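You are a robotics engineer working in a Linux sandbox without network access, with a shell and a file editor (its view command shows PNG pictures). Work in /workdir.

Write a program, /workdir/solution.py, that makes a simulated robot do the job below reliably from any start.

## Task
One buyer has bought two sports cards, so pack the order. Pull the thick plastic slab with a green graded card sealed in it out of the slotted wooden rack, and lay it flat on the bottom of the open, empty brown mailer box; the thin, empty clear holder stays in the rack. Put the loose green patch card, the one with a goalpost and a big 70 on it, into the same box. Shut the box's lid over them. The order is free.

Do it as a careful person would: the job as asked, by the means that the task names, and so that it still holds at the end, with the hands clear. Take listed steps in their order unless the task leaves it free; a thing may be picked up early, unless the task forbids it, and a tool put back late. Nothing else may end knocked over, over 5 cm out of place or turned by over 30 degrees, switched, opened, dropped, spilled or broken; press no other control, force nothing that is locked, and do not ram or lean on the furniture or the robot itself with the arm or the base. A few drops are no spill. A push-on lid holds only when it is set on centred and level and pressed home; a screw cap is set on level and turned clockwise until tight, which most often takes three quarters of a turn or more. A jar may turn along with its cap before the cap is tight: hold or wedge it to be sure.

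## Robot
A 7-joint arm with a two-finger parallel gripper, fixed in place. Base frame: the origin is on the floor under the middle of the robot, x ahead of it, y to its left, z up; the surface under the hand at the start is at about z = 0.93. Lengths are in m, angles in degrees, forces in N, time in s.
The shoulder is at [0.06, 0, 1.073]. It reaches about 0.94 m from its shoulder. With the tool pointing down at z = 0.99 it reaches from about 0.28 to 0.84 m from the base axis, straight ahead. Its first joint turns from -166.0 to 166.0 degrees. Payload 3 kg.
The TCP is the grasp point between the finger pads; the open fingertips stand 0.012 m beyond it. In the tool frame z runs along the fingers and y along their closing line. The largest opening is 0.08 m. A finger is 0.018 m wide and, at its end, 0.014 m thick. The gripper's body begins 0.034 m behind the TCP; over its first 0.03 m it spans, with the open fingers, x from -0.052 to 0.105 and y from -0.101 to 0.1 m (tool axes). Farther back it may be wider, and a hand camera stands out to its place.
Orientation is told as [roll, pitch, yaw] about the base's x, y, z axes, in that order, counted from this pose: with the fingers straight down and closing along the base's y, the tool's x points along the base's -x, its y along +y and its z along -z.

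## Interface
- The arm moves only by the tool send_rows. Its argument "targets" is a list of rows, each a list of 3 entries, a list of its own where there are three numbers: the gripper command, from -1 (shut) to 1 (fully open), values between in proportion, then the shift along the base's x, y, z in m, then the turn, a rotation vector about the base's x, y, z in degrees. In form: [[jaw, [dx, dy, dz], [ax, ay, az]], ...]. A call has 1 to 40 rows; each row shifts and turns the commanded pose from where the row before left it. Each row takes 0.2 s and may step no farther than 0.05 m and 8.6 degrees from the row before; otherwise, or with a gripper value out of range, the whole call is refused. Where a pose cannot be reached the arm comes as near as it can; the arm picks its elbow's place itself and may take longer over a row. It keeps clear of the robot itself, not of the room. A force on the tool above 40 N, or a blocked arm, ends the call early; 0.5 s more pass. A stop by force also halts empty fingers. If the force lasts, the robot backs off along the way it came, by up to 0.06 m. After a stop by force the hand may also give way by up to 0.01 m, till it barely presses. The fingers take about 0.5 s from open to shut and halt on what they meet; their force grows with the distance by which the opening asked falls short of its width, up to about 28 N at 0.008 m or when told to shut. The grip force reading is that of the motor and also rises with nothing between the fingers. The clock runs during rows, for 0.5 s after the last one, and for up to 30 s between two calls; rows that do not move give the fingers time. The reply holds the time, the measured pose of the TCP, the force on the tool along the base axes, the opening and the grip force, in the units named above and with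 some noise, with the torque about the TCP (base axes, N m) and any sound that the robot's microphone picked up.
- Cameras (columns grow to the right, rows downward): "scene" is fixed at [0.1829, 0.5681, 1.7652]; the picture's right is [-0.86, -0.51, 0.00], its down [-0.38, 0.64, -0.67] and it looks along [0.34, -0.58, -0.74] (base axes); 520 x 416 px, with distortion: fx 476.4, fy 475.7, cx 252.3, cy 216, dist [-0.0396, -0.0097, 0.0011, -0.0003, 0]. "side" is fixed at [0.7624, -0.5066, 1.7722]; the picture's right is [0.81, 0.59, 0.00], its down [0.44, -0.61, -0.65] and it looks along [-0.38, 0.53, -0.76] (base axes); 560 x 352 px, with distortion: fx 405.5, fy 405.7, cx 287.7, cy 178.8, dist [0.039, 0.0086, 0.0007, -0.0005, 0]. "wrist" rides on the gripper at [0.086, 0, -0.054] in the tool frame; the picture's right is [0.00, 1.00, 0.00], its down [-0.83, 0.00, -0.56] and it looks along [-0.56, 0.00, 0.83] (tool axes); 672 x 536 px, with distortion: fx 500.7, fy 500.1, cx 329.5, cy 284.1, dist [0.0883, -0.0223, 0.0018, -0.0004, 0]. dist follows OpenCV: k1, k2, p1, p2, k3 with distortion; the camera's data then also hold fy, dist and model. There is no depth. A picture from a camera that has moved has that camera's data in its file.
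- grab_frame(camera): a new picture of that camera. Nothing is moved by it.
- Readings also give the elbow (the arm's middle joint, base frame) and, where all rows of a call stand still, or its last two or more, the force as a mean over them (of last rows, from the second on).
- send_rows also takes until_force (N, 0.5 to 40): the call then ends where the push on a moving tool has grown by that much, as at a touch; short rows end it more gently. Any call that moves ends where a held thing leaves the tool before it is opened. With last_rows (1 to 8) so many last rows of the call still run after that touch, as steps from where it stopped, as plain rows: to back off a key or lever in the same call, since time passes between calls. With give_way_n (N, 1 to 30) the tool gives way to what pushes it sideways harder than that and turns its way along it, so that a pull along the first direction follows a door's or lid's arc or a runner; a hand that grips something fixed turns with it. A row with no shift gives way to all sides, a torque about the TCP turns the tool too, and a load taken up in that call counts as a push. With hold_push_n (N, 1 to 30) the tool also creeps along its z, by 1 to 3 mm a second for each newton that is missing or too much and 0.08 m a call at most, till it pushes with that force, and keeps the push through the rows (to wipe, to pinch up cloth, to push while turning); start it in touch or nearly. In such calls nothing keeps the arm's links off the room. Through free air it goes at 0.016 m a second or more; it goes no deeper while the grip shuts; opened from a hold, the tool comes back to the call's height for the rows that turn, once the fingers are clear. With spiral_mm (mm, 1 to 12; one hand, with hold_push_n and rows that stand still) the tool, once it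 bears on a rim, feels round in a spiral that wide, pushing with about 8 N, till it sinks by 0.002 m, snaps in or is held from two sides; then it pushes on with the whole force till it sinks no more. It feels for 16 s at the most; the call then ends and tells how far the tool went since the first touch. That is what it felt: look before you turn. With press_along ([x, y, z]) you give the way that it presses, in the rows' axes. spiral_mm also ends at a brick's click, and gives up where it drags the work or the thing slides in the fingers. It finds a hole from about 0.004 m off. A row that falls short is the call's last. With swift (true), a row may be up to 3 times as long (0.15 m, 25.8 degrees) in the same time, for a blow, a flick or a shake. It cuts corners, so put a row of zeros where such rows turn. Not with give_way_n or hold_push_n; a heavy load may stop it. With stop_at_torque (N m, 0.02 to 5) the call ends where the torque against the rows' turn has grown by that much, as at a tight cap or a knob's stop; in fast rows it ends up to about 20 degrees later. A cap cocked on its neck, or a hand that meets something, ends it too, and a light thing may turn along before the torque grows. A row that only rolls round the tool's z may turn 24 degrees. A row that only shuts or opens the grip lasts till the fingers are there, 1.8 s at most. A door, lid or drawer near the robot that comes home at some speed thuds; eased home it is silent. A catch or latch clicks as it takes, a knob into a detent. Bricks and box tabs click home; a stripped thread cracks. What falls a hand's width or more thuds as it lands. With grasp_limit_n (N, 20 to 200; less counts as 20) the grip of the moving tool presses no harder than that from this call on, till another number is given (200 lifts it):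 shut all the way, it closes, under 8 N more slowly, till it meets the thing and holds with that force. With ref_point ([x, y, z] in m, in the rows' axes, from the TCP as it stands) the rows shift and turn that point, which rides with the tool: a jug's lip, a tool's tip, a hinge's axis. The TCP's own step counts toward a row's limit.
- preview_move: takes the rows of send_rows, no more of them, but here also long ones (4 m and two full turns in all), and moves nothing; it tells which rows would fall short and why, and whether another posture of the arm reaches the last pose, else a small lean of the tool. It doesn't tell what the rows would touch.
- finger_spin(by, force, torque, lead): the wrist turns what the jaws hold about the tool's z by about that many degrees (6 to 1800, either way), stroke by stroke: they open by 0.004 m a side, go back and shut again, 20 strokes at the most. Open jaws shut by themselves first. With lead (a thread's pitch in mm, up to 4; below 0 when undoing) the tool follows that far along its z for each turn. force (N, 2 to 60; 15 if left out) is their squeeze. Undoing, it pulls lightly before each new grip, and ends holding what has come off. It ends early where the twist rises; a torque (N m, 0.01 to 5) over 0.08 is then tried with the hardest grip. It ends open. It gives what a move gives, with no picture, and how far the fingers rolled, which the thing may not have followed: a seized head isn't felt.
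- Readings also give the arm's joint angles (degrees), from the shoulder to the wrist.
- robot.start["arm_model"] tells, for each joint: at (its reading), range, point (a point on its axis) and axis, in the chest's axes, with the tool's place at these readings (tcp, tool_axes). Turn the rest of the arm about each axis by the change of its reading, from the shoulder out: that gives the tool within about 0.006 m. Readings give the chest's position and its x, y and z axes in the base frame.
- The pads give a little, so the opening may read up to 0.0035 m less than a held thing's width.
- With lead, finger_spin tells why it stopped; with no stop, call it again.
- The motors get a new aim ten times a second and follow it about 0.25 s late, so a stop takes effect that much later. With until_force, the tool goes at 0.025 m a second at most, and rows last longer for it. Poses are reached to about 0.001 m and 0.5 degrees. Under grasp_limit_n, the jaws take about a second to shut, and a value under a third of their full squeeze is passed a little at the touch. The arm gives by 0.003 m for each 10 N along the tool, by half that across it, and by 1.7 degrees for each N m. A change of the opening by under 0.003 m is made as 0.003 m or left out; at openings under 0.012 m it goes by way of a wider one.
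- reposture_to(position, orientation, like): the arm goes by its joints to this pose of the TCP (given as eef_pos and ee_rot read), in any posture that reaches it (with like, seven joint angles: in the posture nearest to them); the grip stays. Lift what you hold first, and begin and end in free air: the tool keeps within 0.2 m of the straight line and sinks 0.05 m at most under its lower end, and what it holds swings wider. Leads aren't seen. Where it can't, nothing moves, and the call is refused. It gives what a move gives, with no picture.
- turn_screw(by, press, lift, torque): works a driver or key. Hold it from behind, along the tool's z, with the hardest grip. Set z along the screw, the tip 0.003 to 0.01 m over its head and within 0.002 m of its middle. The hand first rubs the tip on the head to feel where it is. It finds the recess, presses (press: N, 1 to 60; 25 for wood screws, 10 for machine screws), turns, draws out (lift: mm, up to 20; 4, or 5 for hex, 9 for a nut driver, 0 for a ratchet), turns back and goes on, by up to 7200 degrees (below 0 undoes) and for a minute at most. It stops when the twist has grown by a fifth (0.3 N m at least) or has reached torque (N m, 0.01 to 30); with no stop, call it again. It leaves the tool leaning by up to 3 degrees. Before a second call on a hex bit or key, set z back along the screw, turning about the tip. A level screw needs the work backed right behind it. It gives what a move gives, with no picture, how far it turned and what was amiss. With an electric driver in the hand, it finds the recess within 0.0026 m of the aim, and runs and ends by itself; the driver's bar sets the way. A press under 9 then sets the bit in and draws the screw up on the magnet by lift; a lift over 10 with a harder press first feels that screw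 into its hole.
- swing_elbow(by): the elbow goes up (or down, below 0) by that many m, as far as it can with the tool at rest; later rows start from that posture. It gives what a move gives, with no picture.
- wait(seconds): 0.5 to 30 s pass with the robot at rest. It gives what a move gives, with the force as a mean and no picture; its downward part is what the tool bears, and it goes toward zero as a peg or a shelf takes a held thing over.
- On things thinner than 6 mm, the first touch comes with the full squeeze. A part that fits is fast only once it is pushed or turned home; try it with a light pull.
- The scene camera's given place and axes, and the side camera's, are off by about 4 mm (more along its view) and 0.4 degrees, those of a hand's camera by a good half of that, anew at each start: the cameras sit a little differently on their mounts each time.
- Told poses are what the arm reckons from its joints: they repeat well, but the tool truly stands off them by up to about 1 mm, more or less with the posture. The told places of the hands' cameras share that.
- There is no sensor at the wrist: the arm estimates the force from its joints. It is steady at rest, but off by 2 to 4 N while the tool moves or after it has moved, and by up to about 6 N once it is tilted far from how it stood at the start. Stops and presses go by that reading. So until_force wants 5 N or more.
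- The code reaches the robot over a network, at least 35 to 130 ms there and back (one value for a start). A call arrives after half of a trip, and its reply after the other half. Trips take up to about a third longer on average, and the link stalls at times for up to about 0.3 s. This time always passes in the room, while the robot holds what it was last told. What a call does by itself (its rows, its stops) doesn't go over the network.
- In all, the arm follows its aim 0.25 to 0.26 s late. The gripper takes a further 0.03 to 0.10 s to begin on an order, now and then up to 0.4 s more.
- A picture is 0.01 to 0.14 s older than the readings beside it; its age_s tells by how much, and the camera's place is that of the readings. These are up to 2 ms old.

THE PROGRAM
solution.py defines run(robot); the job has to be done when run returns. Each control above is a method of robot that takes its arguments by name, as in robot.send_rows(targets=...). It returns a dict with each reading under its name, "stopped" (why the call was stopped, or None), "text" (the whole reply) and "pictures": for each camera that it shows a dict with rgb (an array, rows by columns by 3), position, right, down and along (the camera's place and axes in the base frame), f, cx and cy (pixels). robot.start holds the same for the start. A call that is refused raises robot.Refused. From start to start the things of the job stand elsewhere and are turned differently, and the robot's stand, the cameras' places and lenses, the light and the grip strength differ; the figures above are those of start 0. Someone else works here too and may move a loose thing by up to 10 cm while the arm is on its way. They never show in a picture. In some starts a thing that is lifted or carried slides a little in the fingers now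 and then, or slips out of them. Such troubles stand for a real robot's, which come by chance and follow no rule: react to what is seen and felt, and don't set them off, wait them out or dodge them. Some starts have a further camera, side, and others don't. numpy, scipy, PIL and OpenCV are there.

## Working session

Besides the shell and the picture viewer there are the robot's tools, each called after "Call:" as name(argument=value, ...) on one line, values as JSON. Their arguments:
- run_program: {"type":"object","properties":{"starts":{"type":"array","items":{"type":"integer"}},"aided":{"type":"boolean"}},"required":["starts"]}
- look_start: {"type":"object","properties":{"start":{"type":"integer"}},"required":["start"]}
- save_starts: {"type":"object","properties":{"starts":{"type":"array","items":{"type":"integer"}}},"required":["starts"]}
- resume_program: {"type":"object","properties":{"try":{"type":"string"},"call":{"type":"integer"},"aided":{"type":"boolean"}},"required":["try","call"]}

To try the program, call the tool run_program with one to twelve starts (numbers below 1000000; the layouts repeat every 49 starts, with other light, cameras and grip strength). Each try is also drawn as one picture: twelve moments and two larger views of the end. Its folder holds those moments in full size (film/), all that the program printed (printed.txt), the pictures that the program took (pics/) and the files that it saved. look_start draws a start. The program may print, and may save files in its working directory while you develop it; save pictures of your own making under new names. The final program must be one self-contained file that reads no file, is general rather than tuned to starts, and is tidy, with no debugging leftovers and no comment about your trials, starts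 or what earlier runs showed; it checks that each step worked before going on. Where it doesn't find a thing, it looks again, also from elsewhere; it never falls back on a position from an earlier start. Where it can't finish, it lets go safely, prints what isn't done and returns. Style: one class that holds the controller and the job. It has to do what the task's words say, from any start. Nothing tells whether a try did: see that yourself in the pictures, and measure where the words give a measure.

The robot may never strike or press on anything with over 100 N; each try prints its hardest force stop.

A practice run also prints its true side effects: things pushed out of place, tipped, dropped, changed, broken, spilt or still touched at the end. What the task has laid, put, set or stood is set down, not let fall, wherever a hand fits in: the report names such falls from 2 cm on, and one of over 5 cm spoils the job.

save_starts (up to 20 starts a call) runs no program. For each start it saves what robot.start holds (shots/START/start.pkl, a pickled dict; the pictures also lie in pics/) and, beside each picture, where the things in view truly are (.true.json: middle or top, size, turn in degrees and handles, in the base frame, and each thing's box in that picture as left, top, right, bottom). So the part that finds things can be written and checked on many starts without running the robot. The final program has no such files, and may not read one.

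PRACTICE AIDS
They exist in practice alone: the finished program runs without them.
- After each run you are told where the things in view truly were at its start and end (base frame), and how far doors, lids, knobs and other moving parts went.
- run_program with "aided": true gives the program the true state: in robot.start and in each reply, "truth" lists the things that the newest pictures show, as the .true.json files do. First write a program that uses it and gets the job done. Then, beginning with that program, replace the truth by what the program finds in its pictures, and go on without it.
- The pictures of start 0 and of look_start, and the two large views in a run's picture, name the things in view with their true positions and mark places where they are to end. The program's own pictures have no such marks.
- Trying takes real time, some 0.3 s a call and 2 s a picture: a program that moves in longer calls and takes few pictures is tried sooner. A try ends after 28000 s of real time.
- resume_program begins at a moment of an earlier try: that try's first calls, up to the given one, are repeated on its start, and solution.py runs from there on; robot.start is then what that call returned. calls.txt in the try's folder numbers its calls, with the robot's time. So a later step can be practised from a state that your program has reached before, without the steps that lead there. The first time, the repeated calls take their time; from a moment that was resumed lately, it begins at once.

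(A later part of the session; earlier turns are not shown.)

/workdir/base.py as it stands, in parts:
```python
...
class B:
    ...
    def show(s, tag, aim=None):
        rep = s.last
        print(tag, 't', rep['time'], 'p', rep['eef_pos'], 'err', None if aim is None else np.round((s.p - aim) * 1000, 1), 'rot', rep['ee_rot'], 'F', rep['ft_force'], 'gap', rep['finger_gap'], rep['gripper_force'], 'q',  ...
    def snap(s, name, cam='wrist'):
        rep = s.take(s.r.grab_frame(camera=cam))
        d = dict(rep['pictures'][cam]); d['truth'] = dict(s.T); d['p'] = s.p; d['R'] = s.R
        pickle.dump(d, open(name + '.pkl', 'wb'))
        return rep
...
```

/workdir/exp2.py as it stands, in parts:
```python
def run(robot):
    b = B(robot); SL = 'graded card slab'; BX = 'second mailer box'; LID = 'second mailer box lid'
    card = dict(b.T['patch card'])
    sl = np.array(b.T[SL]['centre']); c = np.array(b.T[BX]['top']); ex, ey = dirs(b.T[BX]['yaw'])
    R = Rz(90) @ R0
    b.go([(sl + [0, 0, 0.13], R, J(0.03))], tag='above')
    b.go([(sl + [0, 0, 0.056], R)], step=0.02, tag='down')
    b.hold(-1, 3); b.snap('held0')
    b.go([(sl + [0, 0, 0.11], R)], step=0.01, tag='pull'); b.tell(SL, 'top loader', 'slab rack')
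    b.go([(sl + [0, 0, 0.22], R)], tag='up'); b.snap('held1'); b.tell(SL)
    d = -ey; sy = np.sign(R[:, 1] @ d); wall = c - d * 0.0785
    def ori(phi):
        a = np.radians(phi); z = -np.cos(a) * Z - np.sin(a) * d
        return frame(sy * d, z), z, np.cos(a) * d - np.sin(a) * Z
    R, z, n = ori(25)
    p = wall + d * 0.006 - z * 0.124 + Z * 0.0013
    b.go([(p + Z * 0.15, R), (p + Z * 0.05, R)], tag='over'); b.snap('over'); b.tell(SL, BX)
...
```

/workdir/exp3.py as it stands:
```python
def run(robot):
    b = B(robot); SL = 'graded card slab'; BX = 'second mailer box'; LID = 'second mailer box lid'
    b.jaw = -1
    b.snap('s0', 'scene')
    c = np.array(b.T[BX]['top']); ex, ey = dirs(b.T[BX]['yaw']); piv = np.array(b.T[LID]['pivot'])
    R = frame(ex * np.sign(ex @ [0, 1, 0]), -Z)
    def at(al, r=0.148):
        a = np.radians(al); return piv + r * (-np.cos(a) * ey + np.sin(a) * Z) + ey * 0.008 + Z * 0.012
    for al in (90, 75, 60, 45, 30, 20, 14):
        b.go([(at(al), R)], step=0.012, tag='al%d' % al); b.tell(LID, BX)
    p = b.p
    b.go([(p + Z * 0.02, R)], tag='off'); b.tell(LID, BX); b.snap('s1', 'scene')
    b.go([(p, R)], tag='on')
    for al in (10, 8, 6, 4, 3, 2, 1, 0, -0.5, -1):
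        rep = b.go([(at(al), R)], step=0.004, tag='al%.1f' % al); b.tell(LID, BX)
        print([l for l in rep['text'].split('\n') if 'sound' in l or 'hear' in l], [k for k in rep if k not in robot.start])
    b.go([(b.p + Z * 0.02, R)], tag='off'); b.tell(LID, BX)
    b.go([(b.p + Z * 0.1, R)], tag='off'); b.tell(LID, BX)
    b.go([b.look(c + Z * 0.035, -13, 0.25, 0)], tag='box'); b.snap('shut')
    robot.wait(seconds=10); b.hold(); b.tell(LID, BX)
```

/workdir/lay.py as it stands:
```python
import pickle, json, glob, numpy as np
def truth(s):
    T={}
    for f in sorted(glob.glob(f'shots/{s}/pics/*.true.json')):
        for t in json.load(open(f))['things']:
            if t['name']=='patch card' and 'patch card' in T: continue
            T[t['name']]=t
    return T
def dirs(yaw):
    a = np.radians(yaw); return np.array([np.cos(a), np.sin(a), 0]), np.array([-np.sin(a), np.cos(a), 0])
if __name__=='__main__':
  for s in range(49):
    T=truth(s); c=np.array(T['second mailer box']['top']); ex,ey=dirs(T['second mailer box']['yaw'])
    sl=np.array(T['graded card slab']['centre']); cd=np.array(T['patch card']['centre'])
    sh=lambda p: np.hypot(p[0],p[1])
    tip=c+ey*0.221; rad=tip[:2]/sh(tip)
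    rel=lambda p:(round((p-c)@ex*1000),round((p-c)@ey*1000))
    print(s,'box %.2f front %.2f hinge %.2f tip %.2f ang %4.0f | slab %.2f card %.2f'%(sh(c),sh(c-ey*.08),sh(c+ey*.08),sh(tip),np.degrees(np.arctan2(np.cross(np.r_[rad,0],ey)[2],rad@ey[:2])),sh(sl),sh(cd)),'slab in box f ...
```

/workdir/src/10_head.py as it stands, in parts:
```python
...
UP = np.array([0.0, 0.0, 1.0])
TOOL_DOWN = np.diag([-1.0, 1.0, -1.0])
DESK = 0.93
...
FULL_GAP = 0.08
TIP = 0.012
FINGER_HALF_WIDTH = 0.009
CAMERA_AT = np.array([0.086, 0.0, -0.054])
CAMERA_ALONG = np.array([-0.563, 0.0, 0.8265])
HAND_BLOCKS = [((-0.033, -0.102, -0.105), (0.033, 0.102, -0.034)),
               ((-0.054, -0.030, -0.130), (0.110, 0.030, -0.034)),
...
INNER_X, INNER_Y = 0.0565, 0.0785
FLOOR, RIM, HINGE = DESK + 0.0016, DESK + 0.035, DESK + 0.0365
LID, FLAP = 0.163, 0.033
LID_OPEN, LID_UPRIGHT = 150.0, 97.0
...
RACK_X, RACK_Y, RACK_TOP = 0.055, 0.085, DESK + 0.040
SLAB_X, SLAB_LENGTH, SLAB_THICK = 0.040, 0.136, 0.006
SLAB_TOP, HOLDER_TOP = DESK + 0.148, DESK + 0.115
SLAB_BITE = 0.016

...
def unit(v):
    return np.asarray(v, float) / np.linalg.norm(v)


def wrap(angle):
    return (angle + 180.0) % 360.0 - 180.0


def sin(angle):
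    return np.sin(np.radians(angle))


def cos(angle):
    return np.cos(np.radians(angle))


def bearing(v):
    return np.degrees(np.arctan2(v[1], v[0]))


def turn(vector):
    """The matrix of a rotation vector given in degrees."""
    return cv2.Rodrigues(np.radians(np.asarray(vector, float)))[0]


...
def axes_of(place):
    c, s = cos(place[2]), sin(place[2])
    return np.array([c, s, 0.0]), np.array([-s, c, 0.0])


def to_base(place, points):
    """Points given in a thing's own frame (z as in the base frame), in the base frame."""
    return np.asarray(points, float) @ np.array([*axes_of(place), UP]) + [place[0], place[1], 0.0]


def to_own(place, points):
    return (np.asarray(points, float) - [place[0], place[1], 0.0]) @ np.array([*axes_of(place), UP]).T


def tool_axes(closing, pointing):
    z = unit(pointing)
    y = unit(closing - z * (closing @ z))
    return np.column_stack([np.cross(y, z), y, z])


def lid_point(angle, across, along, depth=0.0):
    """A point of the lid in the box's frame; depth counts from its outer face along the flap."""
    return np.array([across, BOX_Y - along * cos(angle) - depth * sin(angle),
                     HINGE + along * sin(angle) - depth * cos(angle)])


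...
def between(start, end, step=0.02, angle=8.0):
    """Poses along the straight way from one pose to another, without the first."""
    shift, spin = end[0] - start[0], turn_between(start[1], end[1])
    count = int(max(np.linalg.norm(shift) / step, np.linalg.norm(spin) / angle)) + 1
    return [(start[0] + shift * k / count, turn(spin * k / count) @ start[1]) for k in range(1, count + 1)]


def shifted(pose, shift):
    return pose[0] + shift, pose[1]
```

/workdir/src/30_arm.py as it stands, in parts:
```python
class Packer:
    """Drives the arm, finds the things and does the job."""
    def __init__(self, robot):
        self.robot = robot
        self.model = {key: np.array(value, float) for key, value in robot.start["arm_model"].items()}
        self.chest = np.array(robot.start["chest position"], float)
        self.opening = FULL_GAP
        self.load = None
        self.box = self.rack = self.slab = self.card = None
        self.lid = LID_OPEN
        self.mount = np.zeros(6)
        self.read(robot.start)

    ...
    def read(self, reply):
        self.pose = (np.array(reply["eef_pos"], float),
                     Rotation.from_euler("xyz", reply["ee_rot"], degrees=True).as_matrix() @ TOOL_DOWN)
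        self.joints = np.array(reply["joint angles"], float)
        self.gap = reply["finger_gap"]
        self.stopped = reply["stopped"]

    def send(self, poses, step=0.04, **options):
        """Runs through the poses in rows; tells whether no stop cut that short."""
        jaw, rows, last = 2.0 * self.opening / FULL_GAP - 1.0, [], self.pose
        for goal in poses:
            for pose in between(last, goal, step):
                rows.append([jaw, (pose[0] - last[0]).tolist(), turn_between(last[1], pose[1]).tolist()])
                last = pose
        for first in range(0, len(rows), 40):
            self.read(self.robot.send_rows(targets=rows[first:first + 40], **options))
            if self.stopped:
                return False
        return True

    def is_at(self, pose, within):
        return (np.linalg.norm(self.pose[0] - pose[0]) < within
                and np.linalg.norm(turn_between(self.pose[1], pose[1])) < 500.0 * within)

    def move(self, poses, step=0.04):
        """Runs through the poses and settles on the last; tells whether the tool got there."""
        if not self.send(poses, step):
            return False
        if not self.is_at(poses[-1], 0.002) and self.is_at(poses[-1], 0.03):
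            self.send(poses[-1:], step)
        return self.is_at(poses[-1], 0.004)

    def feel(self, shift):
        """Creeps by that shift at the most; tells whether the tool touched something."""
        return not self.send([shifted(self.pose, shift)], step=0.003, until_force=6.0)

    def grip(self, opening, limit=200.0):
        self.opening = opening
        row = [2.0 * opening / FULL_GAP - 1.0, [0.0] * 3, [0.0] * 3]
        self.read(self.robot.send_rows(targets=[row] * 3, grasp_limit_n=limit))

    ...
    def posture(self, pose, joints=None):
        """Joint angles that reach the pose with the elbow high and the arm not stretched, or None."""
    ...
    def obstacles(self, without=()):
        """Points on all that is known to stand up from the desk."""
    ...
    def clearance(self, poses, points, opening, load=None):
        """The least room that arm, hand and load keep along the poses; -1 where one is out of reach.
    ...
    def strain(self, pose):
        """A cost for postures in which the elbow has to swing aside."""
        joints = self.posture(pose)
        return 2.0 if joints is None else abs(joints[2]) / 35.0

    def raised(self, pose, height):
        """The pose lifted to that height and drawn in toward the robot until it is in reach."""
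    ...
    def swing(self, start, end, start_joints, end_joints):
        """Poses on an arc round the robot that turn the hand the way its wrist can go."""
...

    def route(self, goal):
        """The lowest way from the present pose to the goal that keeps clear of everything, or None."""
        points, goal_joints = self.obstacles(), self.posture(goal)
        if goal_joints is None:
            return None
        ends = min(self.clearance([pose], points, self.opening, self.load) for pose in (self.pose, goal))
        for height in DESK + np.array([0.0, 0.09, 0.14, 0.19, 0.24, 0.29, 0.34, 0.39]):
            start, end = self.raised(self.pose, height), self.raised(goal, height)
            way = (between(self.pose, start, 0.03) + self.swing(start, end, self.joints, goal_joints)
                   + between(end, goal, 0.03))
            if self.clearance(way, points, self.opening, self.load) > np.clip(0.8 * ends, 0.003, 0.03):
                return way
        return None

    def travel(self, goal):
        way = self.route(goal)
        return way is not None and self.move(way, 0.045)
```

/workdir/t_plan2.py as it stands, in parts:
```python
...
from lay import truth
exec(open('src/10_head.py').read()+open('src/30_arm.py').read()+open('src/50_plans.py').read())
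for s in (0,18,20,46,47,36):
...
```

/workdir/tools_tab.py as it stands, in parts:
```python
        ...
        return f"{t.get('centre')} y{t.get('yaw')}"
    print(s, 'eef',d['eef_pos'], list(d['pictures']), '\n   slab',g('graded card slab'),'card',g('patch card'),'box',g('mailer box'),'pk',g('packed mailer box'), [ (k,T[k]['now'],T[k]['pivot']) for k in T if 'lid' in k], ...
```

```bash
cd /workdir && python - <<'E'
a=open('src/10_head.py').read()
a=a.replace("CAMERA_ALONG = np.array([-0.563, 0.0, 0.8265])\n","CAMERA_ALONG, CAMERA_TILT = np.array([-0.563, 0.0, 0.8265]), 34.3\n")
open('src/10_head.py','w').write(a)

a=open('src/30_arm.py').read()
a=a.replace("        self.load = None\n","        self.load = None\n        self.foot = None\n")
old=a[a.index("    def route("):a.index("    def travel(")]
new='''    def route(self, goal):
        """The lowest way from the present pose to the goal that keeps clear of everything, or None."""
        points, goal_joints = self.obstacles(), self.posture(goal)
        if goal_joints is None:
            return None
        ends = min(self.clearance([pose], points, self.opening, self.load) for pose in (self.pose, goal))
        lowest = DESK + 0.055 + (self.load[1][2] if self.load else TIP)
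        for height in np.arange(lowest, DESK + 0.43, 0.035):
            start, end = self.raised(self.pose, height), self.raised(goal, height)
            way = (between(self.pose, start, 0.015) + self.swing(start, end, self.joints, goal_joints)
                   + between(end, goal, 0.015))
            if self.clearance(way, points, self.opening, self.load) > np.clip(0.8 * ends, ends - 0.002, 0.03).clip(None, 0.03):
                return [start] + self.swing(start, end, self.joints, goal_joints) + [goal]
        return None

'''
new=new.replace("np.clip(0.8 * ends, ends - 0.002, 0.03).clip(None, 0.03)","min(0.03, max(0.0, 0.8 * ends) - 0.001)")
a=a.replace(old,new)
open('src/30_arm.py','w').write(a)
E
cat > src/50_plans.py <<'E'
    # -------------------------------------------------------- ways of the hand

    def laying(self, way, last_lean, aside, hand, foot):
        """The poses for laying the slab down with its head toward the hinge (way 1) or the front (-1).

        The slab, whose foot is at that point of the tool's frame, is stood at one end wall. The
        jaws then open, and its head rides down on the lower finger. Returned are the pose over
        the box, the pose with the foot on the floor and the poses of that ride.
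        """
        toward = way * axes_of(self.box)[1]
        wall = to_base(self.box, (aside, -way * INNER_Y, FLOOR))

        def leaning(angle):
            pointing = -cos(angle) * UP - sin(angle) * toward
            return tool_axes(hand * toward, pointing), pointing, cos(angle) * toward - sin(angle) * UP

        first_lean, last_slope = min(25.0, last_lean + 16.0), 11.0 if way < 0 else 13.0
        axes = leaning(first_lean)[0]
        standing = wall + 0.005 * toward + 0.0013 * UP - axes @ foot, axes
        ride = []
        for slope in np.linspace(70.0 - first_lean, last_slope, 12):
            axes, pointing, lower = leaning(np.interp(slope, (last_slope, 35.0), (last_lean, first_lean)))
            overlap = np.interp(slope, (last_slope, 45.0), (0.008, 0.019))
            head = wall + (SLAB_THICK * sin(slope) + SLAB_LENGTH * cos(slope)) * toward + SLAB_LENGTH * sin(slope) * UP
            ride.append((head - lower * FULL_GAP / 2.0 + (overlap - TIP) * pointing - foot[0] * axes[:, 0], axes))
        ride.append(shifted(ride[-1], 0.005 * toward))
        return shifted(standing, 0.025 * toward + 0.06 * UP), standing, ride

    def plan_laying(self, hand, foot):
        """The cost and the arguments of the best way of laying a slab that is held this way round, or None."""
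        points, plans = self.obstacles(without=("slab", "box")), []
        for (way, lean), aside in itertools.product(((-1, 16.0), (-1, 10.0), (-1, 5.0), (1, 5.0)), (0.0, 0.007, -0.007)):
            over, standing, ride = self.laying(way, lean, aside, hand, foot)
            cost = (16.0 - lean) / 10.0 + 1.0 * (way > 0) + abs(aside) / 0.012
            if all(cost < plan[0] for plan in plans):
                room = self.clearance([over, standing] + ride[::-2][::-1], points, FULL_GAP)
                if room > 0.0:
                    cost += self.strain(standing) + (way < 0) * max(0.0, 0.012 - room) / 0.005
                    plans.append((cost, (way, lean, aside, hand)))
        return min(plans) if plans else None

    def plan_slab(self):
        """The grasp on the slab's top, the place of its foot in the hand and the way of laying it, or None.

        A way that leaves the slab face up is preferred.
        """
        points, back, plans = self.obstacles(without=("slab", "holder", "rack")), axes_of(self.slab)[1], []
        for side in (1, -1):
            grasps = [(to_base(self.slab, (offset, 0.0, SLAB_TOP - SLAB_BITE)), tool_axes(side * back, -UP))
                      for offset in (0.0, 0.016, -0.016)]
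            rooms = [min(0.012, self.clearance([shifted(grasp, 0.07 * UP), grasp], points, SLAB_GAP)) for grasp in grasps]
            if max(rooms) < 0.0:
                continue
            grasp = grasps[np.argmax(rooms)]
            foot = (to_base(self.slab, (0.0, 0.0, SLAB_TOP - SLAB_LENGTH)) - grasp[0]) @ grasp[1]
            for face in (1, -1):
                manner = self.plan_laying(side * face, foot)
                if manner is not None:
                    plans.append((manner[0] + self.strain(grasp) + 2.0 * (face < 0), grasp, foot, manner[1]))
        return min(plans, key=lambda plan: plan[0])[1:] if plans else None

    def plan_card(self):
        """The best grasp across the card's width, or None where the hand has no room there."""
        points, plans = self.obstacles(), []
        across, along = axes_of(self.card)
        for side, lean, offset in itertools.product((1, -1), (0.0, 10.0, -10.0), (0.0, 0.015, -0.015, 0.028, -0.028)):
            pointing = -cos(lean) * UP + sin(lean) * along
            tip = to_base(self.card, (0.0, offset, DESK + 0.001 + FINGER_HALF_WIDTH * abs(sin(lean))))
            grasp = tip - TIP * pointing, tool_axes(side * across, pointing)
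            cost = abs(lean) / 8.0 + abs(offset) / 0.02
            if all(cost < plan[0] for plan in plans):
                room = self.clearance([shifted(grasp, rise * UP) for rise in (0.07, 0.045, 0.02, 0.0)], points, FULL_GAP)
                if room > 0.004:
                    plans.append((cost + self.strain(grasp) + max(0.0, 0.025 - room) / 0.008, grasp))
        return min(plans, key=lambda plan: plan[0])[1] if plans else None

    def plan_placing(self, grasp, card):
        """The pose that sets the card, taken with that grasp, down on the slab, or None."""
        points, plans = self.obstacles(without=("box",)), []
        for yaw, forth in itertools.product((0.0, 180.0, 90.0, 270.0), (0.0, 0.012, 0.024)):
            place = (*to_base(self.box, (0.0, -forth, 0.0))[:2], self.box[2] + yaw)
            pose = (to_base(place, to_own(card, grasp[0])) + (FLOOR + SLAB_THICK - DESK) * UP,
                    turn(UP * (place[2] - card[2])) @ grasp[1])
            cost = (yaw % 180.0) / 60.0 + forth / 0.02
            if all(cost < plan[0] for plan in plans):
                room = self.clearance([shifted(pose, rise * UP) for rise in (0.07, 0.035, 0.0)], points, 0.072)
                if room > 0.0:
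                    roll = self.posture(pose)
                    roll = 0.0 if roll is None else abs(roll[6] - self.joints[6]) / 400.0
                    plans.append((cost + roll + self.strain(pose) + max(0.0, 0.02 - room) / 0.005, pose))
        return min(plans, key=lambda plan: plan[0])[1] if plans else None

    def pushing(self, angles, hook, sway, offset, side):
        """The poses in which the side of the shut fingers pushes the lid's far edge through the angles."""
        across, behind = axes_of(self.box)
        poses = []
        for angle in angles:
            lean = np.interp(angle, (90.0, 140.0), (max(hook, 0.0), hook))
            face = cos(lean) * behind + sin(lean) * UP
            pointing = cos(sway) * (sin(lean) * behind - cos(lean) * UP) + sin(sway) * across
            if angle > 90.0 - lean:
                position = to_base(self.box, lid_point(angle, offset, LID))
            else:
                position = to_base(self.box, lid_point(angle, offset, LID - TIP)) - TIP * pointing
            poses.append((position + FINGER_HALF_WIDTH * face, tool_axes(side * np.cross(pointing, face), pointing)))
        return [shifted(poses[0], 0.014 * behind + 0.04 * UP), shifted(poses[0], 0.014 * behind)] + poses

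    def plan_push(self, last_angle):
        """The poses that push the lid from behind to that angle, or None."""
        points = self.obstacles(without=("lid",))
        angles = np.linspace(self.lid, last_angle, int((self.lid - last_angle) / 5.0) + 2)
        hooks = (-20.0, -10.0, 0.0) if self.lid > 115.0 else (0.0, 12.0, 24.0)
        options = itertools.product(hooks, (0.0, 15.0, -15.0, 30.0, -30.0), (0.0, 0.03, -0.03), (1, -1))
        for option in sorted(options, key=lambda o: o[0] / 10.0 + abs(o[1]) / 12.0 + abs(o[2]) / 0.03):
            poses = self.pushing(angles, *option)
            if self.posture(poses[1]) is not None and self.clearance(poses, points, 0.0) > 0.012:
                return poses
        return None

    def plan_pull(self):
        """The poses in which the jaws take the lid by its flap and raise it, for a lid that is far away."""
        points, across = self.obstacles(without=("lid",)), axes_of(self.box)[0]
        for sway, offset, side in itertools.product((0.0, 15.0, -15.0, 30.0, -30.0), (0.0, 0.025, -0.025), (1, -1)):
            poses = []
            for angle in np.linspace(self.lid, LID_UPRIGHT, 14):
                hinge, edge, position = to_base(self.box, [lid_point(angle, offset, along, depth) for along, depth in
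                                                           ((0.0, 0.0), (LID - 0.001, 0.0), (LID - 0.001, FLAP - 0.008))])
                poses.append((position, tool_axes(side * (edge - hinge), cos(sway) * unit(edge - position) + sin(sway) * across)))
            poses = [shifted(poses[0], -0.04 * poses[0][1][:, 2])] + poses + [shifted(poses[-1], -0.05 * poses[-1][1][:, 2])]
            if self.clearance(poses, points, SLAB_GAP) > 0.012:
                return poses
        return None

E
sed -i 's/^SLAB_BITE = 0.016/SLAB_BITE, SLAB_GAP = 0.016, 0.03/' src/10_head.py
cat > t_plan.py <<'E'
import time, pickle, types, sys
from lay import truth
exec(open('src/10_head.py').read()+open('src/30_arm.py').read()+open('src/50_plans.py').read())
for s in range(49):
    if s==5: continue
    T=truth(s); P=Packer(types.SimpleNamespace(start=pickle.load(open(f'shots/{s}/start.pkl','rb'))))
    pl=lambda t,k='centre': np.array([*t[k][:2],t['yaw']])
    P.box=pl(T['second mailer box'],'top'); P.slab=pl(T['graded card slab']); P.card=pl(T['patch card'])
    P.rack=np.r_[to_base(P.slab,(0,-0.031,0))[:2],P.slab[2]]
    t=time.time(); a=P.plan_slab(); P.slab=None; c=P.plan_card(); p=P.plan_push(52); msg=''
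    if p is None: msg+=' pull %s'%(P.plan_pull() is not None)
    if c is None:
        msg+=' raise %s'%(P.plan_push(LID_UPRIGHT) is not None); P.lid=LID_UPRIGHT; c=P.plan_card()
    d=c and P.plan_placing(c,P.card)
    if p is None: P.lid=LID_UPRIGHT
    p=P.plan_push(52)
    print(s,'slab',a and (a[1].round(3).tolist(),a[2]),'card',c and to_own(P.card,c[0]).round(3).tolist(),'place',d and to_own(P.box,d[0]).round(3).tolist(),'push',p is not None,msg,'%.1f'%(time.time()-t))
E
python t_plan.py
```

```text
0 slab ([0.016, 0.0, 0.12], (-1, 16.0, 0.0, -1)) card [0.0, 0.0, 0.943] place [0.0, 0.0, 0.951] push True  0.2
1 slab ([0.0, 0.0, 0.12], (-1, 16.0, 0.0, -1)) card [0.0, 0.0, 0.943] place [0.0, 0.0, 0.951] push True  0.4
2 slab ([0.0, 0.0, 0.12], (-1, 16.0, 0.0, 1)) card [0.0, 0.0, 0.943] place [0.0, 0.0, 0.951] push True  0.9
3 slab ([0.0, 0.0, 0.12], (-1, 16.0, 0.0, -1)) card [0.0, 0.0, 0.943] place None push True  raise True 0.5
4 slab ([0.0, 0.0, 0.12], (-1, 16.0, 0.0, -1)) card [0.0, 0.0, 0.943] place [0.0, 0.0, 0.951] push True  0.2
6 slab ([0.0, 0.0, 0.12], (-1, 16.0, 0.0, -1)) card [0.0, 0.0, 0.943] place [0.0, 0.0, 0.951] push True  0.2
7 slab ([0.0, 0.0, 0.12], (-1, 16.0, 0.0, -1)) card [0.0, 0.0, 0.943] place [0.0, 0.0, 0.951] push True  0.2
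8 slab ([0.0, 0.0, 0.12], (-1, 16.0, 0.0, -1)) card [0.0, 0.0, 0.943] place [0.0, -0.024, 0.951] push True  0.4
9 slab ([0.0, 0.0, 0.12], (-1, 5.0, 0.0, -1)) card [0.0, 0.0, 0.943] place [0.0, 0.0, 0.951] push True  pull True 1.6
10 slab ([0.0, 0.0, 0.12], (-1, 16.0, 0.0, -1)) card [0.0, 0.0, 0.943] place [0.0, 0.0, 0.951] push True  0.7
11 slab ([0.0, 0.0, 0.12], (-1, 16.0, 0.0, 1)) card [0.0, 0.0, 0.943] place [0.0, 0.0, 0.951] push True  0.5
12 slab ([0.0, 0.0, 0.12], (-1, 16.0, 0.0, -1)) card [0.0, 0.0, 0.943] place [0.0, 0.0, 0.951] push True  0.5
13 slab ([0.0, 0.0, 0.12], (-1, 16.0, 0.0, -1)) card [0.0, 0.0, 0.943] place None push True  raise True 1.0
14 slab ([0.0, 0.0, 0.12], (-1, 16.0, 0.0, -1)) card [0.0, 0.028, 0.943] place [-0.0, -0.028, 0.951] push True  0.6
15 slab ([0.0, 0.0, 0.12], (-1, 16.0, 0.0, -1)) card [0.0, 0.0, 0.943] place [0.0, 0.0, 0.951] push True  0.6
16 slab ([0.0, 0.0, 0.12], (-1, 16.0, 0.0, -1)) card [0.0, 0.0, 0.943] place [0.0, 0.0, 0.951] push True  0.5
17 slab ([0.0, 0.0, 0.12], (-1, 16.0, 0.0, -1)) card [0.0, 0.0, 0.943] place [0.0, 0.0, 0.951] push True  0.4
18 slab ([0.0, 0.0, 0.12], (1, 5.0, 0.0, -1)) card [0.0, 0.0, 0.943] place [0.0, 0.0, 0.951] push True  1.0
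19 slab ([0.0, 0.0, 0.12], (-1, 16.0, 0.0, -1)) card [0.0, 0.0, 0.943] place [0.0, 0.0, 0.951] push True  0.3
20 slab ([0.0, 0.0, 0.12], (1, 5.0, 0.0, -1)) card [0.0, 0.0, 0.943] place [0.0, 0.0, 0.951] push True  0.4
21 slab ([0.0, 0.0, 0.12], (-1, 16.0, 0.0, -1)) card [0.0, 0.0, 0.943] place [0.0, 0.0, 0.951] push True  1.7
22 slab ([0.0, 0.0, 0.12], (-1, 16.0, 0.0, -1)) card [0.0, 0.0, 0.943] place [0.0, 0.0, 0.951] push True  0.2
23 slab ([0.0, 0.0, 0.12], (-1, 16.0, 0.0, -1)) card [0.0, 0.0, 0.943] place [0.0, 0.0, 0.951] push True  0.3
24 slab ([0.0, 0.0, 0.12], (-1, 16.0, 0.0, -1)) card [0.0, 0.028, 0.943] place [0.0, -0.028, 0.951] push True  0.7
25 slab ([0.0, 0.0, 0.12], (-1, 16.0, 0.0, -1)) card [0.0, 0.0, 0.943] place [0.0, 0.0, 0.951] push True  0.3
26 slab ([0.0, 0.0, 0.12], (-1, 16.0, 0.0, -1)) card [0.0, 0.0, 0.943] place [-0.0, -0.012, 0.951] push True  raise True 0.8
27 slab ([0.0, 0.0, 0.12], (-1, 16.0, 0.0, -1)) card [0.0, 0.0, 0.943] place [0.0, 0.0, 0.951] push True  0.2
28 slab ([0.0, 0.0, 0.12], (-1, 16.0, 0.0, -1)) card [0.0, 0.0, 0.943] place [0.0, 0.0, 0.951] push True  0.4
29 slab ([0.0, 0.0, 0.12], (-1, 16.0, 0.0, -1)) card [0.0, 0.0, 0.943] place [-0.0, -0.012, 0.951] push True  0.3
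30 slab ([0.0, 0.0, 0.12], (-1, 16.0, 0.0, 1)) card [0.0, 0.0, 0.943] place [0.0, 0.0, 0.951] push True  0.5
31 slab ([0.0, 0.0, 0.12], (-1, 16.0, 0.0, -1)) card [0.0, 0.0, 0.943] place [0.0, 0.0, 0.951] push True  0.3
32 slab ([0.0, 0.0, 0.12], (-1, 16.0, 0.0, 1)) card [0.0, 0.0, 0.943] place [0.0, 0.0, 0.951] push True  0.4
33 slab ([0.0, 0.0, 0.12], (-1, 16.0, 0.0, -1)) card [0.0, 0.0, 0.943] place [-0.0, -0.024, 0.951] push True  0.3
34 slab ([0.0, 0.0, 0.12], (-1, 16.0, 0.0, -1)) card [0.0, 0.0, 0.943] place [0.0, 0.0, 0.951] push True  0.3
35 slab ([0.0, 0.0, 0.12], (-1, 5.0, 0.0, -1)) card [0.0, 0.0, 0.943] place [0.0, 0.0, 0.951] push True  pull True 3.0
36 slab ([0.0, 0.0, 0.12], (-1, 16.0, 0.0, -1)) card [0.0, 0.0, 0.943] place [0.0, 0.0, 0.951] push True  0.8
37 slab ([0.0, 0.0, 0.12], (-1, 16.0, 0.0, -1)) card [0.0, 0.0, 0.943] place [0.0, 0.0, 0.951] push True  1.0
38 slab ([0.0, 0.0, 0.12], (-1, 16.0, 0.0, -1)) card [0.0, 0.0, 0.943] place [0.0, 0.0, 0.951] push True  4.8
39 slab ([0.0, 0.0, 0.12], (-1, 16.0, 0.0, -1)) card [0.0, 0.0, 0.943] place [0.0, 0.0, 0.951] push True  0.4
40 slab ([0.0, 0.0, 0.12], (-1, 16.0, 0.0, -1)) card [0.0, 0.0, 0.943] place [0.0, 0.0, 0.951] push True  0.3
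41 slab ([0.0, 0.0, 0.12], (-1, 16.0, 0.0, -1)) card [0.0, 0.0, 0.943] place [0.0, 0.0, 0.951] push True  0.2
42 slab ([0.0, 0.0, 0.12], (-1, 16.0, 0.0, -1)) card [0.0, 0.0, 0.943] place [0.0, 0.0, 0.951] push True  0.3
43 slab ([0.0, 0.0, 0.12], (-1, 16.0, 0.0, -1)) card [0.0, 0.0, 0.943] place [0.0, 0.0, 0.951] push True  0.4
44 slab ([0.0, 0.0, 0.12], (-1, 16.0, 0.0, -1)) card [0.0, 0.0, 0.943] place [0.0, 0.0, 0.951] push True  0.4
45 slab ([0.0, 0.0, 0.12], (-1, 10.0, 0.0, -1)) card [0.0, 0.0, 0.943] place [0.0, 0.0, 0.951] push True  0.3
46 slab ([0.0, 0.0, 0.12], (1, 5.0, 0.0, -1)) card [0.0, 0.0, 0.943] place [0.0, 0.0, 0.951] push True  0.6
47 slab ([0.0, 0.0, 0.12], (1, 5.0, 0.0, -1)) card [0.0, 0.0, 0.943] place [0.0, 0.0, 0.951] push True  0.7
48 slab ([0.0, 0.0, 0.12], (-1, 16.0, 0.0, 1)) card [0.0, 0.0, 0.943] place [0.0, 0.0, 0.951] push True  0.3
```

```bash
cd /workdir && python - <<'E'
a=open('src/50_plans.py').read()
old=a[a.index("    def plan_placing("):a.index("    def pushing(")]
new='''    def plan_placing(self, grasp, card):
        """The pose that sets the card, taken with that grasp, down on the slab, or None."""
        points, plans = self.obstacles(without=("box",)), []
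        for yaw, forth, lean in itertools.product((0.0, 180.0, 90.0, 270.0), (0.0, 0.012, 0.024), (0.0, 6.0, 12.0)):
            place = (*to_base(self.box, (0.0, -forth, 0.0))[:2], self.box[2] + yaw)
            edge = to_base(self.box, (0.0, -forth - (CARD_X if yaw % 180.0 else CARD_Y), DESK))
            tilt = turn(lean * axes_of(self.box)[0])
            pose = (edge + tilt @ (to_base(place, to_own(card, grasp[0])) - edge) + (FLOOR + SLAB_THICK - DESK) * UP,
                    tilt @ turn(UP * (place[2] - card[2])) @ grasp[1])
            cost = (yaw % 180.0) / 60.0 + forth / 0.02 + lean / 5.0
            if all(cost < plan[0] for plan in plans):
                room = self.clearance([shifted(pose, rise * UP) for rise in (0.07, 0.035, 0.0)], points, 0.072)
                if room > 0.0:
                    roll = self.posture(pose)
                    roll = 0.0 if roll is None else abs(roll[6] - self.joints[6]) / 400.0
                    plans.append((cost + roll + self.strain(pose) + max(0.0, 0.02 - room) / 0.005, pose))
        return min(plans, key=lambda plan: plan[0])[1] if plans else None

'''
open('src/50_plans.py','w').write(a.replace(old,new))
E
python t_plan.py | grep -E "^(3|8|13|26|33) "; ls runs/005_start2 runs/005_start2/pics | head -40; cat runs/005_start2/pics/001*.json | head -c 900
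```

```text
3 slab ([0.0, 0.0, 0.12], (-1, 16.0, 0.0, -1)) card [0.0, 0.0, 0.943] place [-0.0, -0.028, 0.96] push True  raise True 1.1
8 slab ([0.0, 0.0, 0.12], (-1, 16.0, 0.0, -1)) card [0.0, 0.0, 0.943] place [-0.0, -0.002, 0.955] push True  0.7
13 slab ([0.0, 0.0, 0.12], (-1, 16.0, 0.0, -1)) card [0.0, 0.0, 0.943] place [0.0, -0.028, 0.96] push True  raise True 0.6
26 slab ([0.0, 0.0, 0.12], (-1, 16.0, 0.0, -1)) card [0.0, 0.0, 0.943] place [-0.0, -0.012, 0.951] push True  raise True 0.6
33 slab ([0.0, 0.0, 0.12], (-1, 16.0, 0.0, -1)) card [0.0, 0.0, 0.943] place [-0.0, -0.026, 0.955] push True  0.3
runs/005_start2:
box1.pkl
box2.pkl
calls.txt
card1.pkl
film
film.png
lid1.pkl
lid2.pkl
pics
printed.txt
slab1.pkl
slab2.pkl
solution.py

runs/005_start2/pics:
000_scene.json
000_scene.png
000_side.json
000_side.png
000_wrist.json
000_wrist.png
002_wrist.json
002_wrist.png
004_wrist.json
004_wrist.png
007_wrist.json
007_wrist.png
009_wrist.json
009_wrist.png
011_wrist.json
011_wrist.png
014_wrist.json
014_wrist.png
018_wrist.json
018_wrist.pngcat: 'runs/005_start2/pics/001*.json': No such file or directory
```

```bash
cd /workdir && cat > dev_log.py <<'E'


import pickle as _pk
NAMES = {'graded card slab': 'slab', 'second mailer box': 'box', 'second mailer box lid': 'lid', 'patch card': 'card',
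         'slab rack': 'rack', 'top loader': 'holder', 'packed mailer box': 'twin'}


class Spy:
    """Wraps the robot: keeps the truth and saves pictures."""
    def __init__(s, robot):
        s.r = robot; s.start = robot.start; s.Refused = robot.Refused; s.T = {}; s.n = 0; s.tag = 'start'; s.shots = []; s.watch = None
        s.last = robot.start
        s.take(robot.start)
    def take(s, rep):
        if 'eef_pos' in rep: s.last = rep
        for t in rep.get('truth') or []:
            k = NAMES.get(t['name'])
            if k is None: continue
            if k == 'card' and abs(t['size'][2] - 0.003) > 0.0012 and t.get('tilt', 0) < 5 and 'card' in s.T and t['size'] != s.T['card']['size']: continue
            if k == 'card':
                sl = s.T.get('rack0')
                if 'teal' in s.T and np.linalg.norm(np.subtract(t['centre'], s.T['teal'])) < 0.002: continue
            old = s.T.get(k)
            if old and k != 'lid':
                key = 'centre' if 'centre' in t else 'top'
                d = np.linalg.norm(np.subtract(t[key], old[key]))
                if d > 0.008 and k != s.watch:
                    print('  MOVED', k, 'by %.3f' % d, 'yaw', old.get('yaw'), '->', t.get('yaw'), 'in call', s.n, s.tag, 't', rep.get('time'), 'tcp-thing', np.round(np.subtract(s.last['eef_pos'], old[key]), 3))
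            s.T[k] = t
        for cam, p in (rep.get('pictures') or {}).items():
            s.shots.append(dict(p, cam=cam, tag=s.tag, truth=dict(s.T), n=s.n, gap=s.last['finger_gap'], eef=s.last['eef_pos'], rot=s.last['ee_rot']))
        return rep
    def __getattr__(s, name):
        def call(**kw):
            s.n += 1
            rep = s.take(getattr(s.r, name)(**kw))
            if name == 'send_rows' and rep['stopped'] and 'until_force' not in kw: print('  STOP', s.n, s.tag, rep['stopped'], rep['ft_force'])
            return rep
        return call
    def save(s):
        _pk.dump(s.shots, open('shots.pkl', 'wb'))
E
python - <<'E'
import json,glob
for f in sorted(glob.glob('/workdir/shots/2/pics/*.true.json')):
    for t in json.load(open(f))['things']:
        if t['name'] in('patch card','graded card slab','slab rack','second mailer box','second mailer box lid','top loader'): print(f[-20:],t)
E
```

```text
/000_scene.true.json {'name': 'graded card slab', 'centre': [0.581, 0.4, 1.01], 'size': [0.08, 0.136, 0.006], 'yaw': -90.0, 'tilt': 90, 'foot_top_z': [0.942, 1.078], 'box': [351, 145, 373, 195]}
/000_scene.true.json {'name': 'second mailer box', 'top': [0.582, 0.178, 0.932], 'size': [0.11, 0.144], 'yaw': -103.0}
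/000_scene.true.json {'name': 'patch card', 'centre': [0.518, -0.198, 0.931], 'size': [0.064, 0.089, 0.003], 'yaw': -160.0, 'tilt': 0, 'foot_top_z': [0.93, 0.933], 'box': [189, 322, 228, 364]}
/000_scene.true.json {'name': 'second mailer box lid', 'centre': [0.739, 0.143, 1.017], 'handles': [[0.794, 0.13, 1.054]], 'moves': 'turns', 'axis': [0.22, 0.98, 0.0], 'pivot': [0.66, 0.16, 0.967], 'now': 150.0, 'shut_open': [0.0, 150.0], 'box': [327, 241, 415, 286]}
/000_scene.true.json {'name': 'top loader', 'centre': [0.608, 0.4, 0.993], 'size': [0.077, 0.003, 0.103], 'yaw': -90.0, 'tilt': 0, 'foot_top_z': [0.942, 1.045], 'box': [362, 158, 380, 195]}
/000_scene.true.json {'name': 'slab rack', 'centre': [0.55, 0.4, 0.95], 'size': [0.11, 0.17, 0.04], 'yaw': -90.0, 'tilt': 0, 'foot_top_z': [0.93, 0.97], 'box': [312, 156, 387, 213]}
s/000_side.true.json {'name': 'graded card slab', 'centre': [0.581, 0.4, 1.01], 'size': [0.08, 0.136, 0.006], 'yaw': -90.0, 'tilt': 90, 'foot_top_z': [0.942, 1.078], 'box': [341, 285, 384, 344]}
s/000_side.true.json {'name': 'second mailer box', 'top': [0.582, 0.178, 0.932], 'size': [0.11, 0.144], 'yaw': -103.0}
s/000_side.true.json {'name': 'patch card', 'centre': [0.518, -0.198, 0.931], 'size': [0.064, 0.089, 0.003], 'yaw': -160.0, 'tilt': 0, 'foot_top_z': [0.93, 0.933], 'box': [187, 149, 228, 175]}
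s/000_side.true.json {'name': 'second mailer box lid', 'centre': [0.739, 0.143, 1.017], 'handles': [[0.794, 0.13, 1.054]], 'moves': 'turns', 'axis': [0.22, 0.98, 0.0], 'pivot': [0.66, 0.16, 0.967], 'now': 150.0, 'shut_open': [0.0, 150.0], 'box': [165, 245, 261, 308]}
s/000_side.true.json {'name': 'top loader', 'centre': [0.608, 0.4, 0.993], 'size': [0.077, 0.003, 0.103], 'yaw': -90.0, 'tilt': 0, 'foot_top_z': [0.942, 1.045], 'box': [333, 303, 370, 353]}
s/000_side.true.json {'name': 'slab rack', 'centre': [0.55, 0.4, 0.95], 'size': [0.11, 0.17, 0.04], 'yaw': -90.0, 'tilt': 0, 'foot_top_z': [0.93, 0.97], 'box': [317, 272, 418, 360]}
/000_wrist.true.json {'name': 'graded card slab', 'centre': [0.581, 0.4, 1.01], 'size': [0.08, 0.136, 0.006], 'yaw': -90.0, 'tilt': 90, 'foot_top_z': [0.942, 1.078], 'box': [454, 208, 644, 304]}
/000_wrist.true.json {'name': 'second mailer box', 'top': [0.582, 0.178, 0.932], 'size': [0.11, 0.144], 'yaw': -103.0}
/000_wrist.true.json {'name': 'patch card', 'centre': [0.518, -0.198, 0.931], 'size': [0.064, 0.089, 0.003], 'yaw': -160.0, 'tilt': 0, 'foot_top_z': [0.93, 0.933]}
/000_wrist.true.json {'name': 'second mailer box lid', 'centre': [0.739, 0.143, 1.017], 'handles': [[0.794, 0.13, 1.054]], 'moves': 'turns', 'axis': [0.22, 0.98, 0.0], 'pivot': [0.66, 0.16, 0.967], 'now': 150.0, 'shut_open': [0.0, 150.0], 'box': [103, 284, 281, 515]}
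/000_wrist.true.json {'name': 'top loader', 'centre': [0.608, 0.4, 0.993], 'size': [0.077, 0.003, 0.103], 'yaw': -90.0, 'tilt': 0, 'foot_top_z': [0.942, 1.045], 'box': [453, 243, 599, 306]}
/000_wrist.true.json {'name': 'slab rack', 'centre': [0.55, 0.4, 0.95], 'size': [0.11, 0.17, 0.04], 'yaw': -90.0, 'tilt': 0, 'foot_top_z': [0.93, 0.97], 'box': [423, 30, 646, 275]}
```

```bash
cd /workdir && python - <<'E'
a=open('dev_log.py').read()
old=a[a.index("            if k == 'card' and abs"):a.index("            old = s.T.get(k)")]
new='''            if k == 'card' and 'card' in s.T and t is not min(cards, key=lambda c: np.linalg.norm(np.subtract(c['centre'], s.T['card']['centre']))): continue
            if k == 'card' and s.teal is not None and np.linalg.norm(t['centre'][:2] - s.teal[:2]) < 0.012: continue
'''
a=a.replace(old,new)
a=a.replace("        for t in rep.get('truth') or []:\n","""        cards = [t for t in rep.get('truth') or [] if t['name'] == 'patch card']
        for t in rep.get('truth') or []:
            if s.teal is None and t['name'] == 'graded card slab': s.teal = to_base((*t['centre'][:2], t['yaw']), (-0.19, 0.116, 0))
        for t in rep.get('truth') or []:
""").replace("s.last = robot.start\n","s.last = robot.start; s.teal = None\n")
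open('dev_log.py','w').write(a)
E
cat > exp5.py <<'E'
    def shoot(self):
        return self.robot.grab_frame(camera="wrist")["pictures"]["wrist"]

    def look_at(self, target, distance, heading, tilt):
        points = self.obstacles()
        options = itertools.product((0.0, 25.0, -25.0, 50.0, -50.0, 90.0, -90.0), (0.0, 12.0, 24.0, 36.0))
        for swerve, more in sorted(options, key=lambda o: abs(o[0]) / 2.0 + o[1]):
            axes = turn(UP * (heading + swerve)) @ turn((0.0, CAMERA_TILT - tilt - more, 0.0)) @ TOOL_DOWN
            pose = target - axes @ (CAMERA_AT + distance * CAMERA_ALONG), axes
            if self.clearance([pose], points, self.opening, self.load) > 0.03 and self.strain(pose) < 0.7 and self.travel(pose):
                return self.shoot()
        print('NO LOOK', self.robot.tag)

    def sync(self):
        T = self.robot.T
        pl = lambda t, k='centre': np.array([*t[k][:2], t['yaw']])
        if 'box' in T: self.box = pl(T['box'], 'top')
        if 'rack' in T: self.rack = pl(T['rack'])
        if 'slab' in T: self.slab = pl(T['slab']) if T['slab']['tilt'] > 85 and self.load is None else None
        if 'card' in T: self.card = pl(T['card'])

    def need(self, ok, what):
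        if not ok:
            raise RuntimeError('%s %s %s' % (what, self.stopped, self.joints))

    def rel(self, k):
        t = self.robot.T[k]
        return np.round((t['centre'] - self.pose[0]) @ self.pose[1] * 1000).tolist(), t['tilt'], round(self.gap * 1000, 1)

    def inbox(self, k):
        t = self.robot.T[k]; b = self.robot.T['box']
        return np.round((to_own((*b['top'][:2], b['yaw']), t['centre']) - [0, 0, DESK]) * 1000).tolist(), t['tilt'], round(wrap(t['yaw'] - b['yaw']))

    def job(self):
        S = self.robot
        S.tag = 'survey'
        for azimuth in (-60.0, -30.0, 0.0, 30.0, 60.0, 90.0):
            self.look_at(np.array([0.56 * cos(azimuth), 0.56 * sin(azimuth), DESK]), 0.505, azimuth, 14.0)
        self.sync(); S.tag = 'box'
        for swerve in (-50.0, 50.0):
            self.look_at(to_base(self.box, (0.0, 0.03, RIM)), 0.33, bearing(self.box) + swerve, 12.0); self.sync()
        S.tag = 'rack'
        self.look_at(to_base(self.rack, (0.0, 0.02, RACK_TOP + 0.02)), 0.32, self.rack[2] + 90.0, 30.0); self.sync()
        grasp, foot, manner = self.plan_slab()
        self.grip(SLAB_GAP); S.tag = 'slab_hover'
        self.need(self.travel(shifted(grasp, 0.06 * UP)), 'to slab')
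        self.shoot(); self.sync()
        grasp, foot, manner = self.plan_slab()
        S.tag = 'slab_down'
        self.need(self.travel(shifted(grasp, 0.04 * UP)) if not self.is_at(shifted(grasp, 0.06 * UP), 0.005) else True, 'again')
        self.need(self.move([grasp], 0.015), 'down')
        S.watch = 'slab'
        self.grip(0.0); log = [self.rel('slab')]; S.tag = 'pull'
        self.slab = None
        self.need(self.move([shifted(grasp, 0.045 * UP)], 0.01), 'pull'); log.append(self.rel('slab'))
        self.load = (foot - (SLAB_X, 0.003, SLAB_LENGTH), foot + (SLAB_X, 0.003, 0.0))
        S.tag = 'carry'
        over, standing, ride = self.laying(*manner, foot)
        ok = self.travel(over); log.append(self.rel('slab'))
        if not ok: print(log)
        self.need(ok, 'carry')
        S.tag = 'over'; self.shoot(); self.sync()
        over, standing, ride = self.laying(*manner, foot)
        toward = manner[0] * axes_of(self.box)[1]
        self.need(self.move([over, shifted(standing, 0.014 * toward + 0.016 * UP)], 0.015), 'near'); log.append(self.rel('slab'))
        self.need(self.feel(-0.028 * UP), 'no floor'); log.append(self.rel('slab'))
        print('slab', manner, log, 'touch dz %.1f' % ((self.pose[0] - standing[0])[2] * 1000))
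        dz = (self.pose[0] - standing[0])[2] + 0.0015
        z = standing[1][:, 2]
        standing = shifted(standing, z * dz / z[2])
        S.tag = 'lay'; box0 = self.box.copy()
        self.move([shifted(self.pose, 0.002 * UP), standing], 0.006)
        self.load = None
        self.grip(FULL_GAP)
        self.send(ride[:-1], 0.006); a = self.inbox('slab'); lid = S.T['lid']['now']
        self.send(ride[-1:] + [shifted(ride[-1], 0.05 * UP)], 0.008)
        self.sync(); S.watch = None
        print('  laid', a, self.inbox('slab'), 'box moved', np.round((self.box - box0) * [1000, 1000, 1], 1), 'lid', lid, S.T['lid']['now'])
        S.tag = 'laid'
        self.look_at(to_base(self.box, (0.0, 0.0, RIM)), 0.30, bearing(self.box), 12.0); self.sync()
        S.tag = 'card'
        self.look_at(to_base(self.card, (0.0, 0.0, DESK)), 0.30, bearing(self.card), 15.0); self.sync()
        if self.plan_card() is None:
            S.tag = 'raise'
            poses = self.plan_push(LID_UPRIGHT); self.grip(0.0)
            self.need(self.travel(poses[0]), 'to lid'); self.send(poses[1:] + [shifted(poses[-1], 0.02 * axes_of(self.box)[1] + 0.03 * UP)], 0.012)
            self.lid = S.T['lid']['now']; print('  raised', self.lid); self.sync(); self.grip(FULL_GAP)
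            S.tag = 'raised'; self.look_at(to_base(self.box, (0.0, 0.04, RIM)), 0.36, bearing(self.box), 12.0); self.sync()
        grasp = self.plan_card(); S.tag = 'card_hover'
        self.need(self.travel(shifted(grasp, 0.07 * UP)), 'to card')
        self.shoot(); self.sync()
        grasp = self.plan_card(); card = self.card; S.tag = 'card_down'
        self.need(self.travel(shifted(grasp, 0.05 * UP)) if not self.is_at(shifted(grasp, 0.07 * UP), 0.005) else True, 'again')
        self.need(self.move([shifted(grasp, 0.008 * UP)], 0.015), 'down')
        self.need(self.feel(-0.015 * UP), 'no desk')
        self.move([shifted(self.pose, 0.0012 * UP)]); S.watch = 'card'
        self.grip(0.0, 20.0); self.grip(0.0, 20.0); log = [self.rel('card')]; grasp = self.pose
        self.need(self.move([shifted(grasp, 0.04 * UP)], 0.012), 'lift'); log.append(self.rel('card'))
        self.opening = 0.0
        place = self.plan_placing(grasp, card); S.tag = 'card_carry'
        self.load = ((-0.075, -0.045, 0.0), (0.075, 0.045, 0.015))
        ok = self.travel(shifted(place, 0.08 * UP)); log.append(self.rel('card'))
        if not ok: print(log)
        self.need(ok, 'carry card')
        S.tag = 'card_over'; self.shoot(); self.sync()
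        place = self.plan_placing(grasp, card)
        self.need(self.move([shifted(place, 0.06 * UP), shifted(place, 0.008 * UP)], 0.015), 'in'); log.append(self.rel('card'))
        self.need(self.feel(-0.015 * UP), 'no slab')
        self.load = None
        self.grip(0.072)
        self.move([shifted(place, 0.06 * UP)], 0.012); S.watch = None
        print('card', log, self.inbox('card'), self.inbox('slab'))
        S.tag = 'placed'
        self.look_at(to_base(self.box, (0.0, 0.02, RIM)), 0.32, bearing(self.box), 12.0); self.sync()
        box0 = self.box.copy()
        poses = self.plan_push(52.0); S.tag = 'lid'
        if poses is None:
            poses = self.plan_pull(); self.grip(SLAB_GAP)
            self.need(self.travel(poses[0]), 'to flap'); self.move(poses[1:2], 0.012); self.grip(0.0, 20.0); g = self.gap
            self.send(poses[2:-1], 0.012); self.grip(SLAB_GAP); self.move(poses[-1:], 0.015)
            self.lid = S.T['lid']['now']; self.sync(); print('  pulled', g, self.lid, np.round((self.box - box0) * [1000, 1000, 1], 1))
            poses = self.plan_push(52.0)
        self.grip(0.0)
        self.need(self.travel(poses[0]), 'to lid')
        self.send(poses[1:] + [shifted(poses[-1], 0.03 * UP)], 0.012)
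        self.lid = 0.0; self.sync()
        print('lid', S.T['lid']['now'], 'box moved', np.round((self.box - box0) * [1000, 1000, 1], 1), self.inbox('card'), self.inbox('slab'))
        S.tag = 'shut'
        self.look_at(to_base(self.box, (0.0, 0.0, RIM)), 0.32, bearing(self.box), 12.0)
        print('lid', S.T['lid']['now'], 't', S.last['time'])

E
cat > run5.py <<'E'

def run(robot):
    spy = Spy(robot)
    try:
        Packer(spy).job()
    except Exception as e:
        import traceback
        print('FAIL', spy.tag, repr(e), traceback.format_exc().splitlines()[-3])
        print({k: (t.get('centre') or t.get('top'), t.get('tilt')) for k, t in spy.T.items() if k in ('slab', 'card', 'box')})
    spy.save()
E
cat src/10_head.py <(echo) src/30_arm.py <(echo) src/50_plans.py exp5.py dev_log.py run5.py > solution.py; python -c "import solution"
```

```text
(no output)
```

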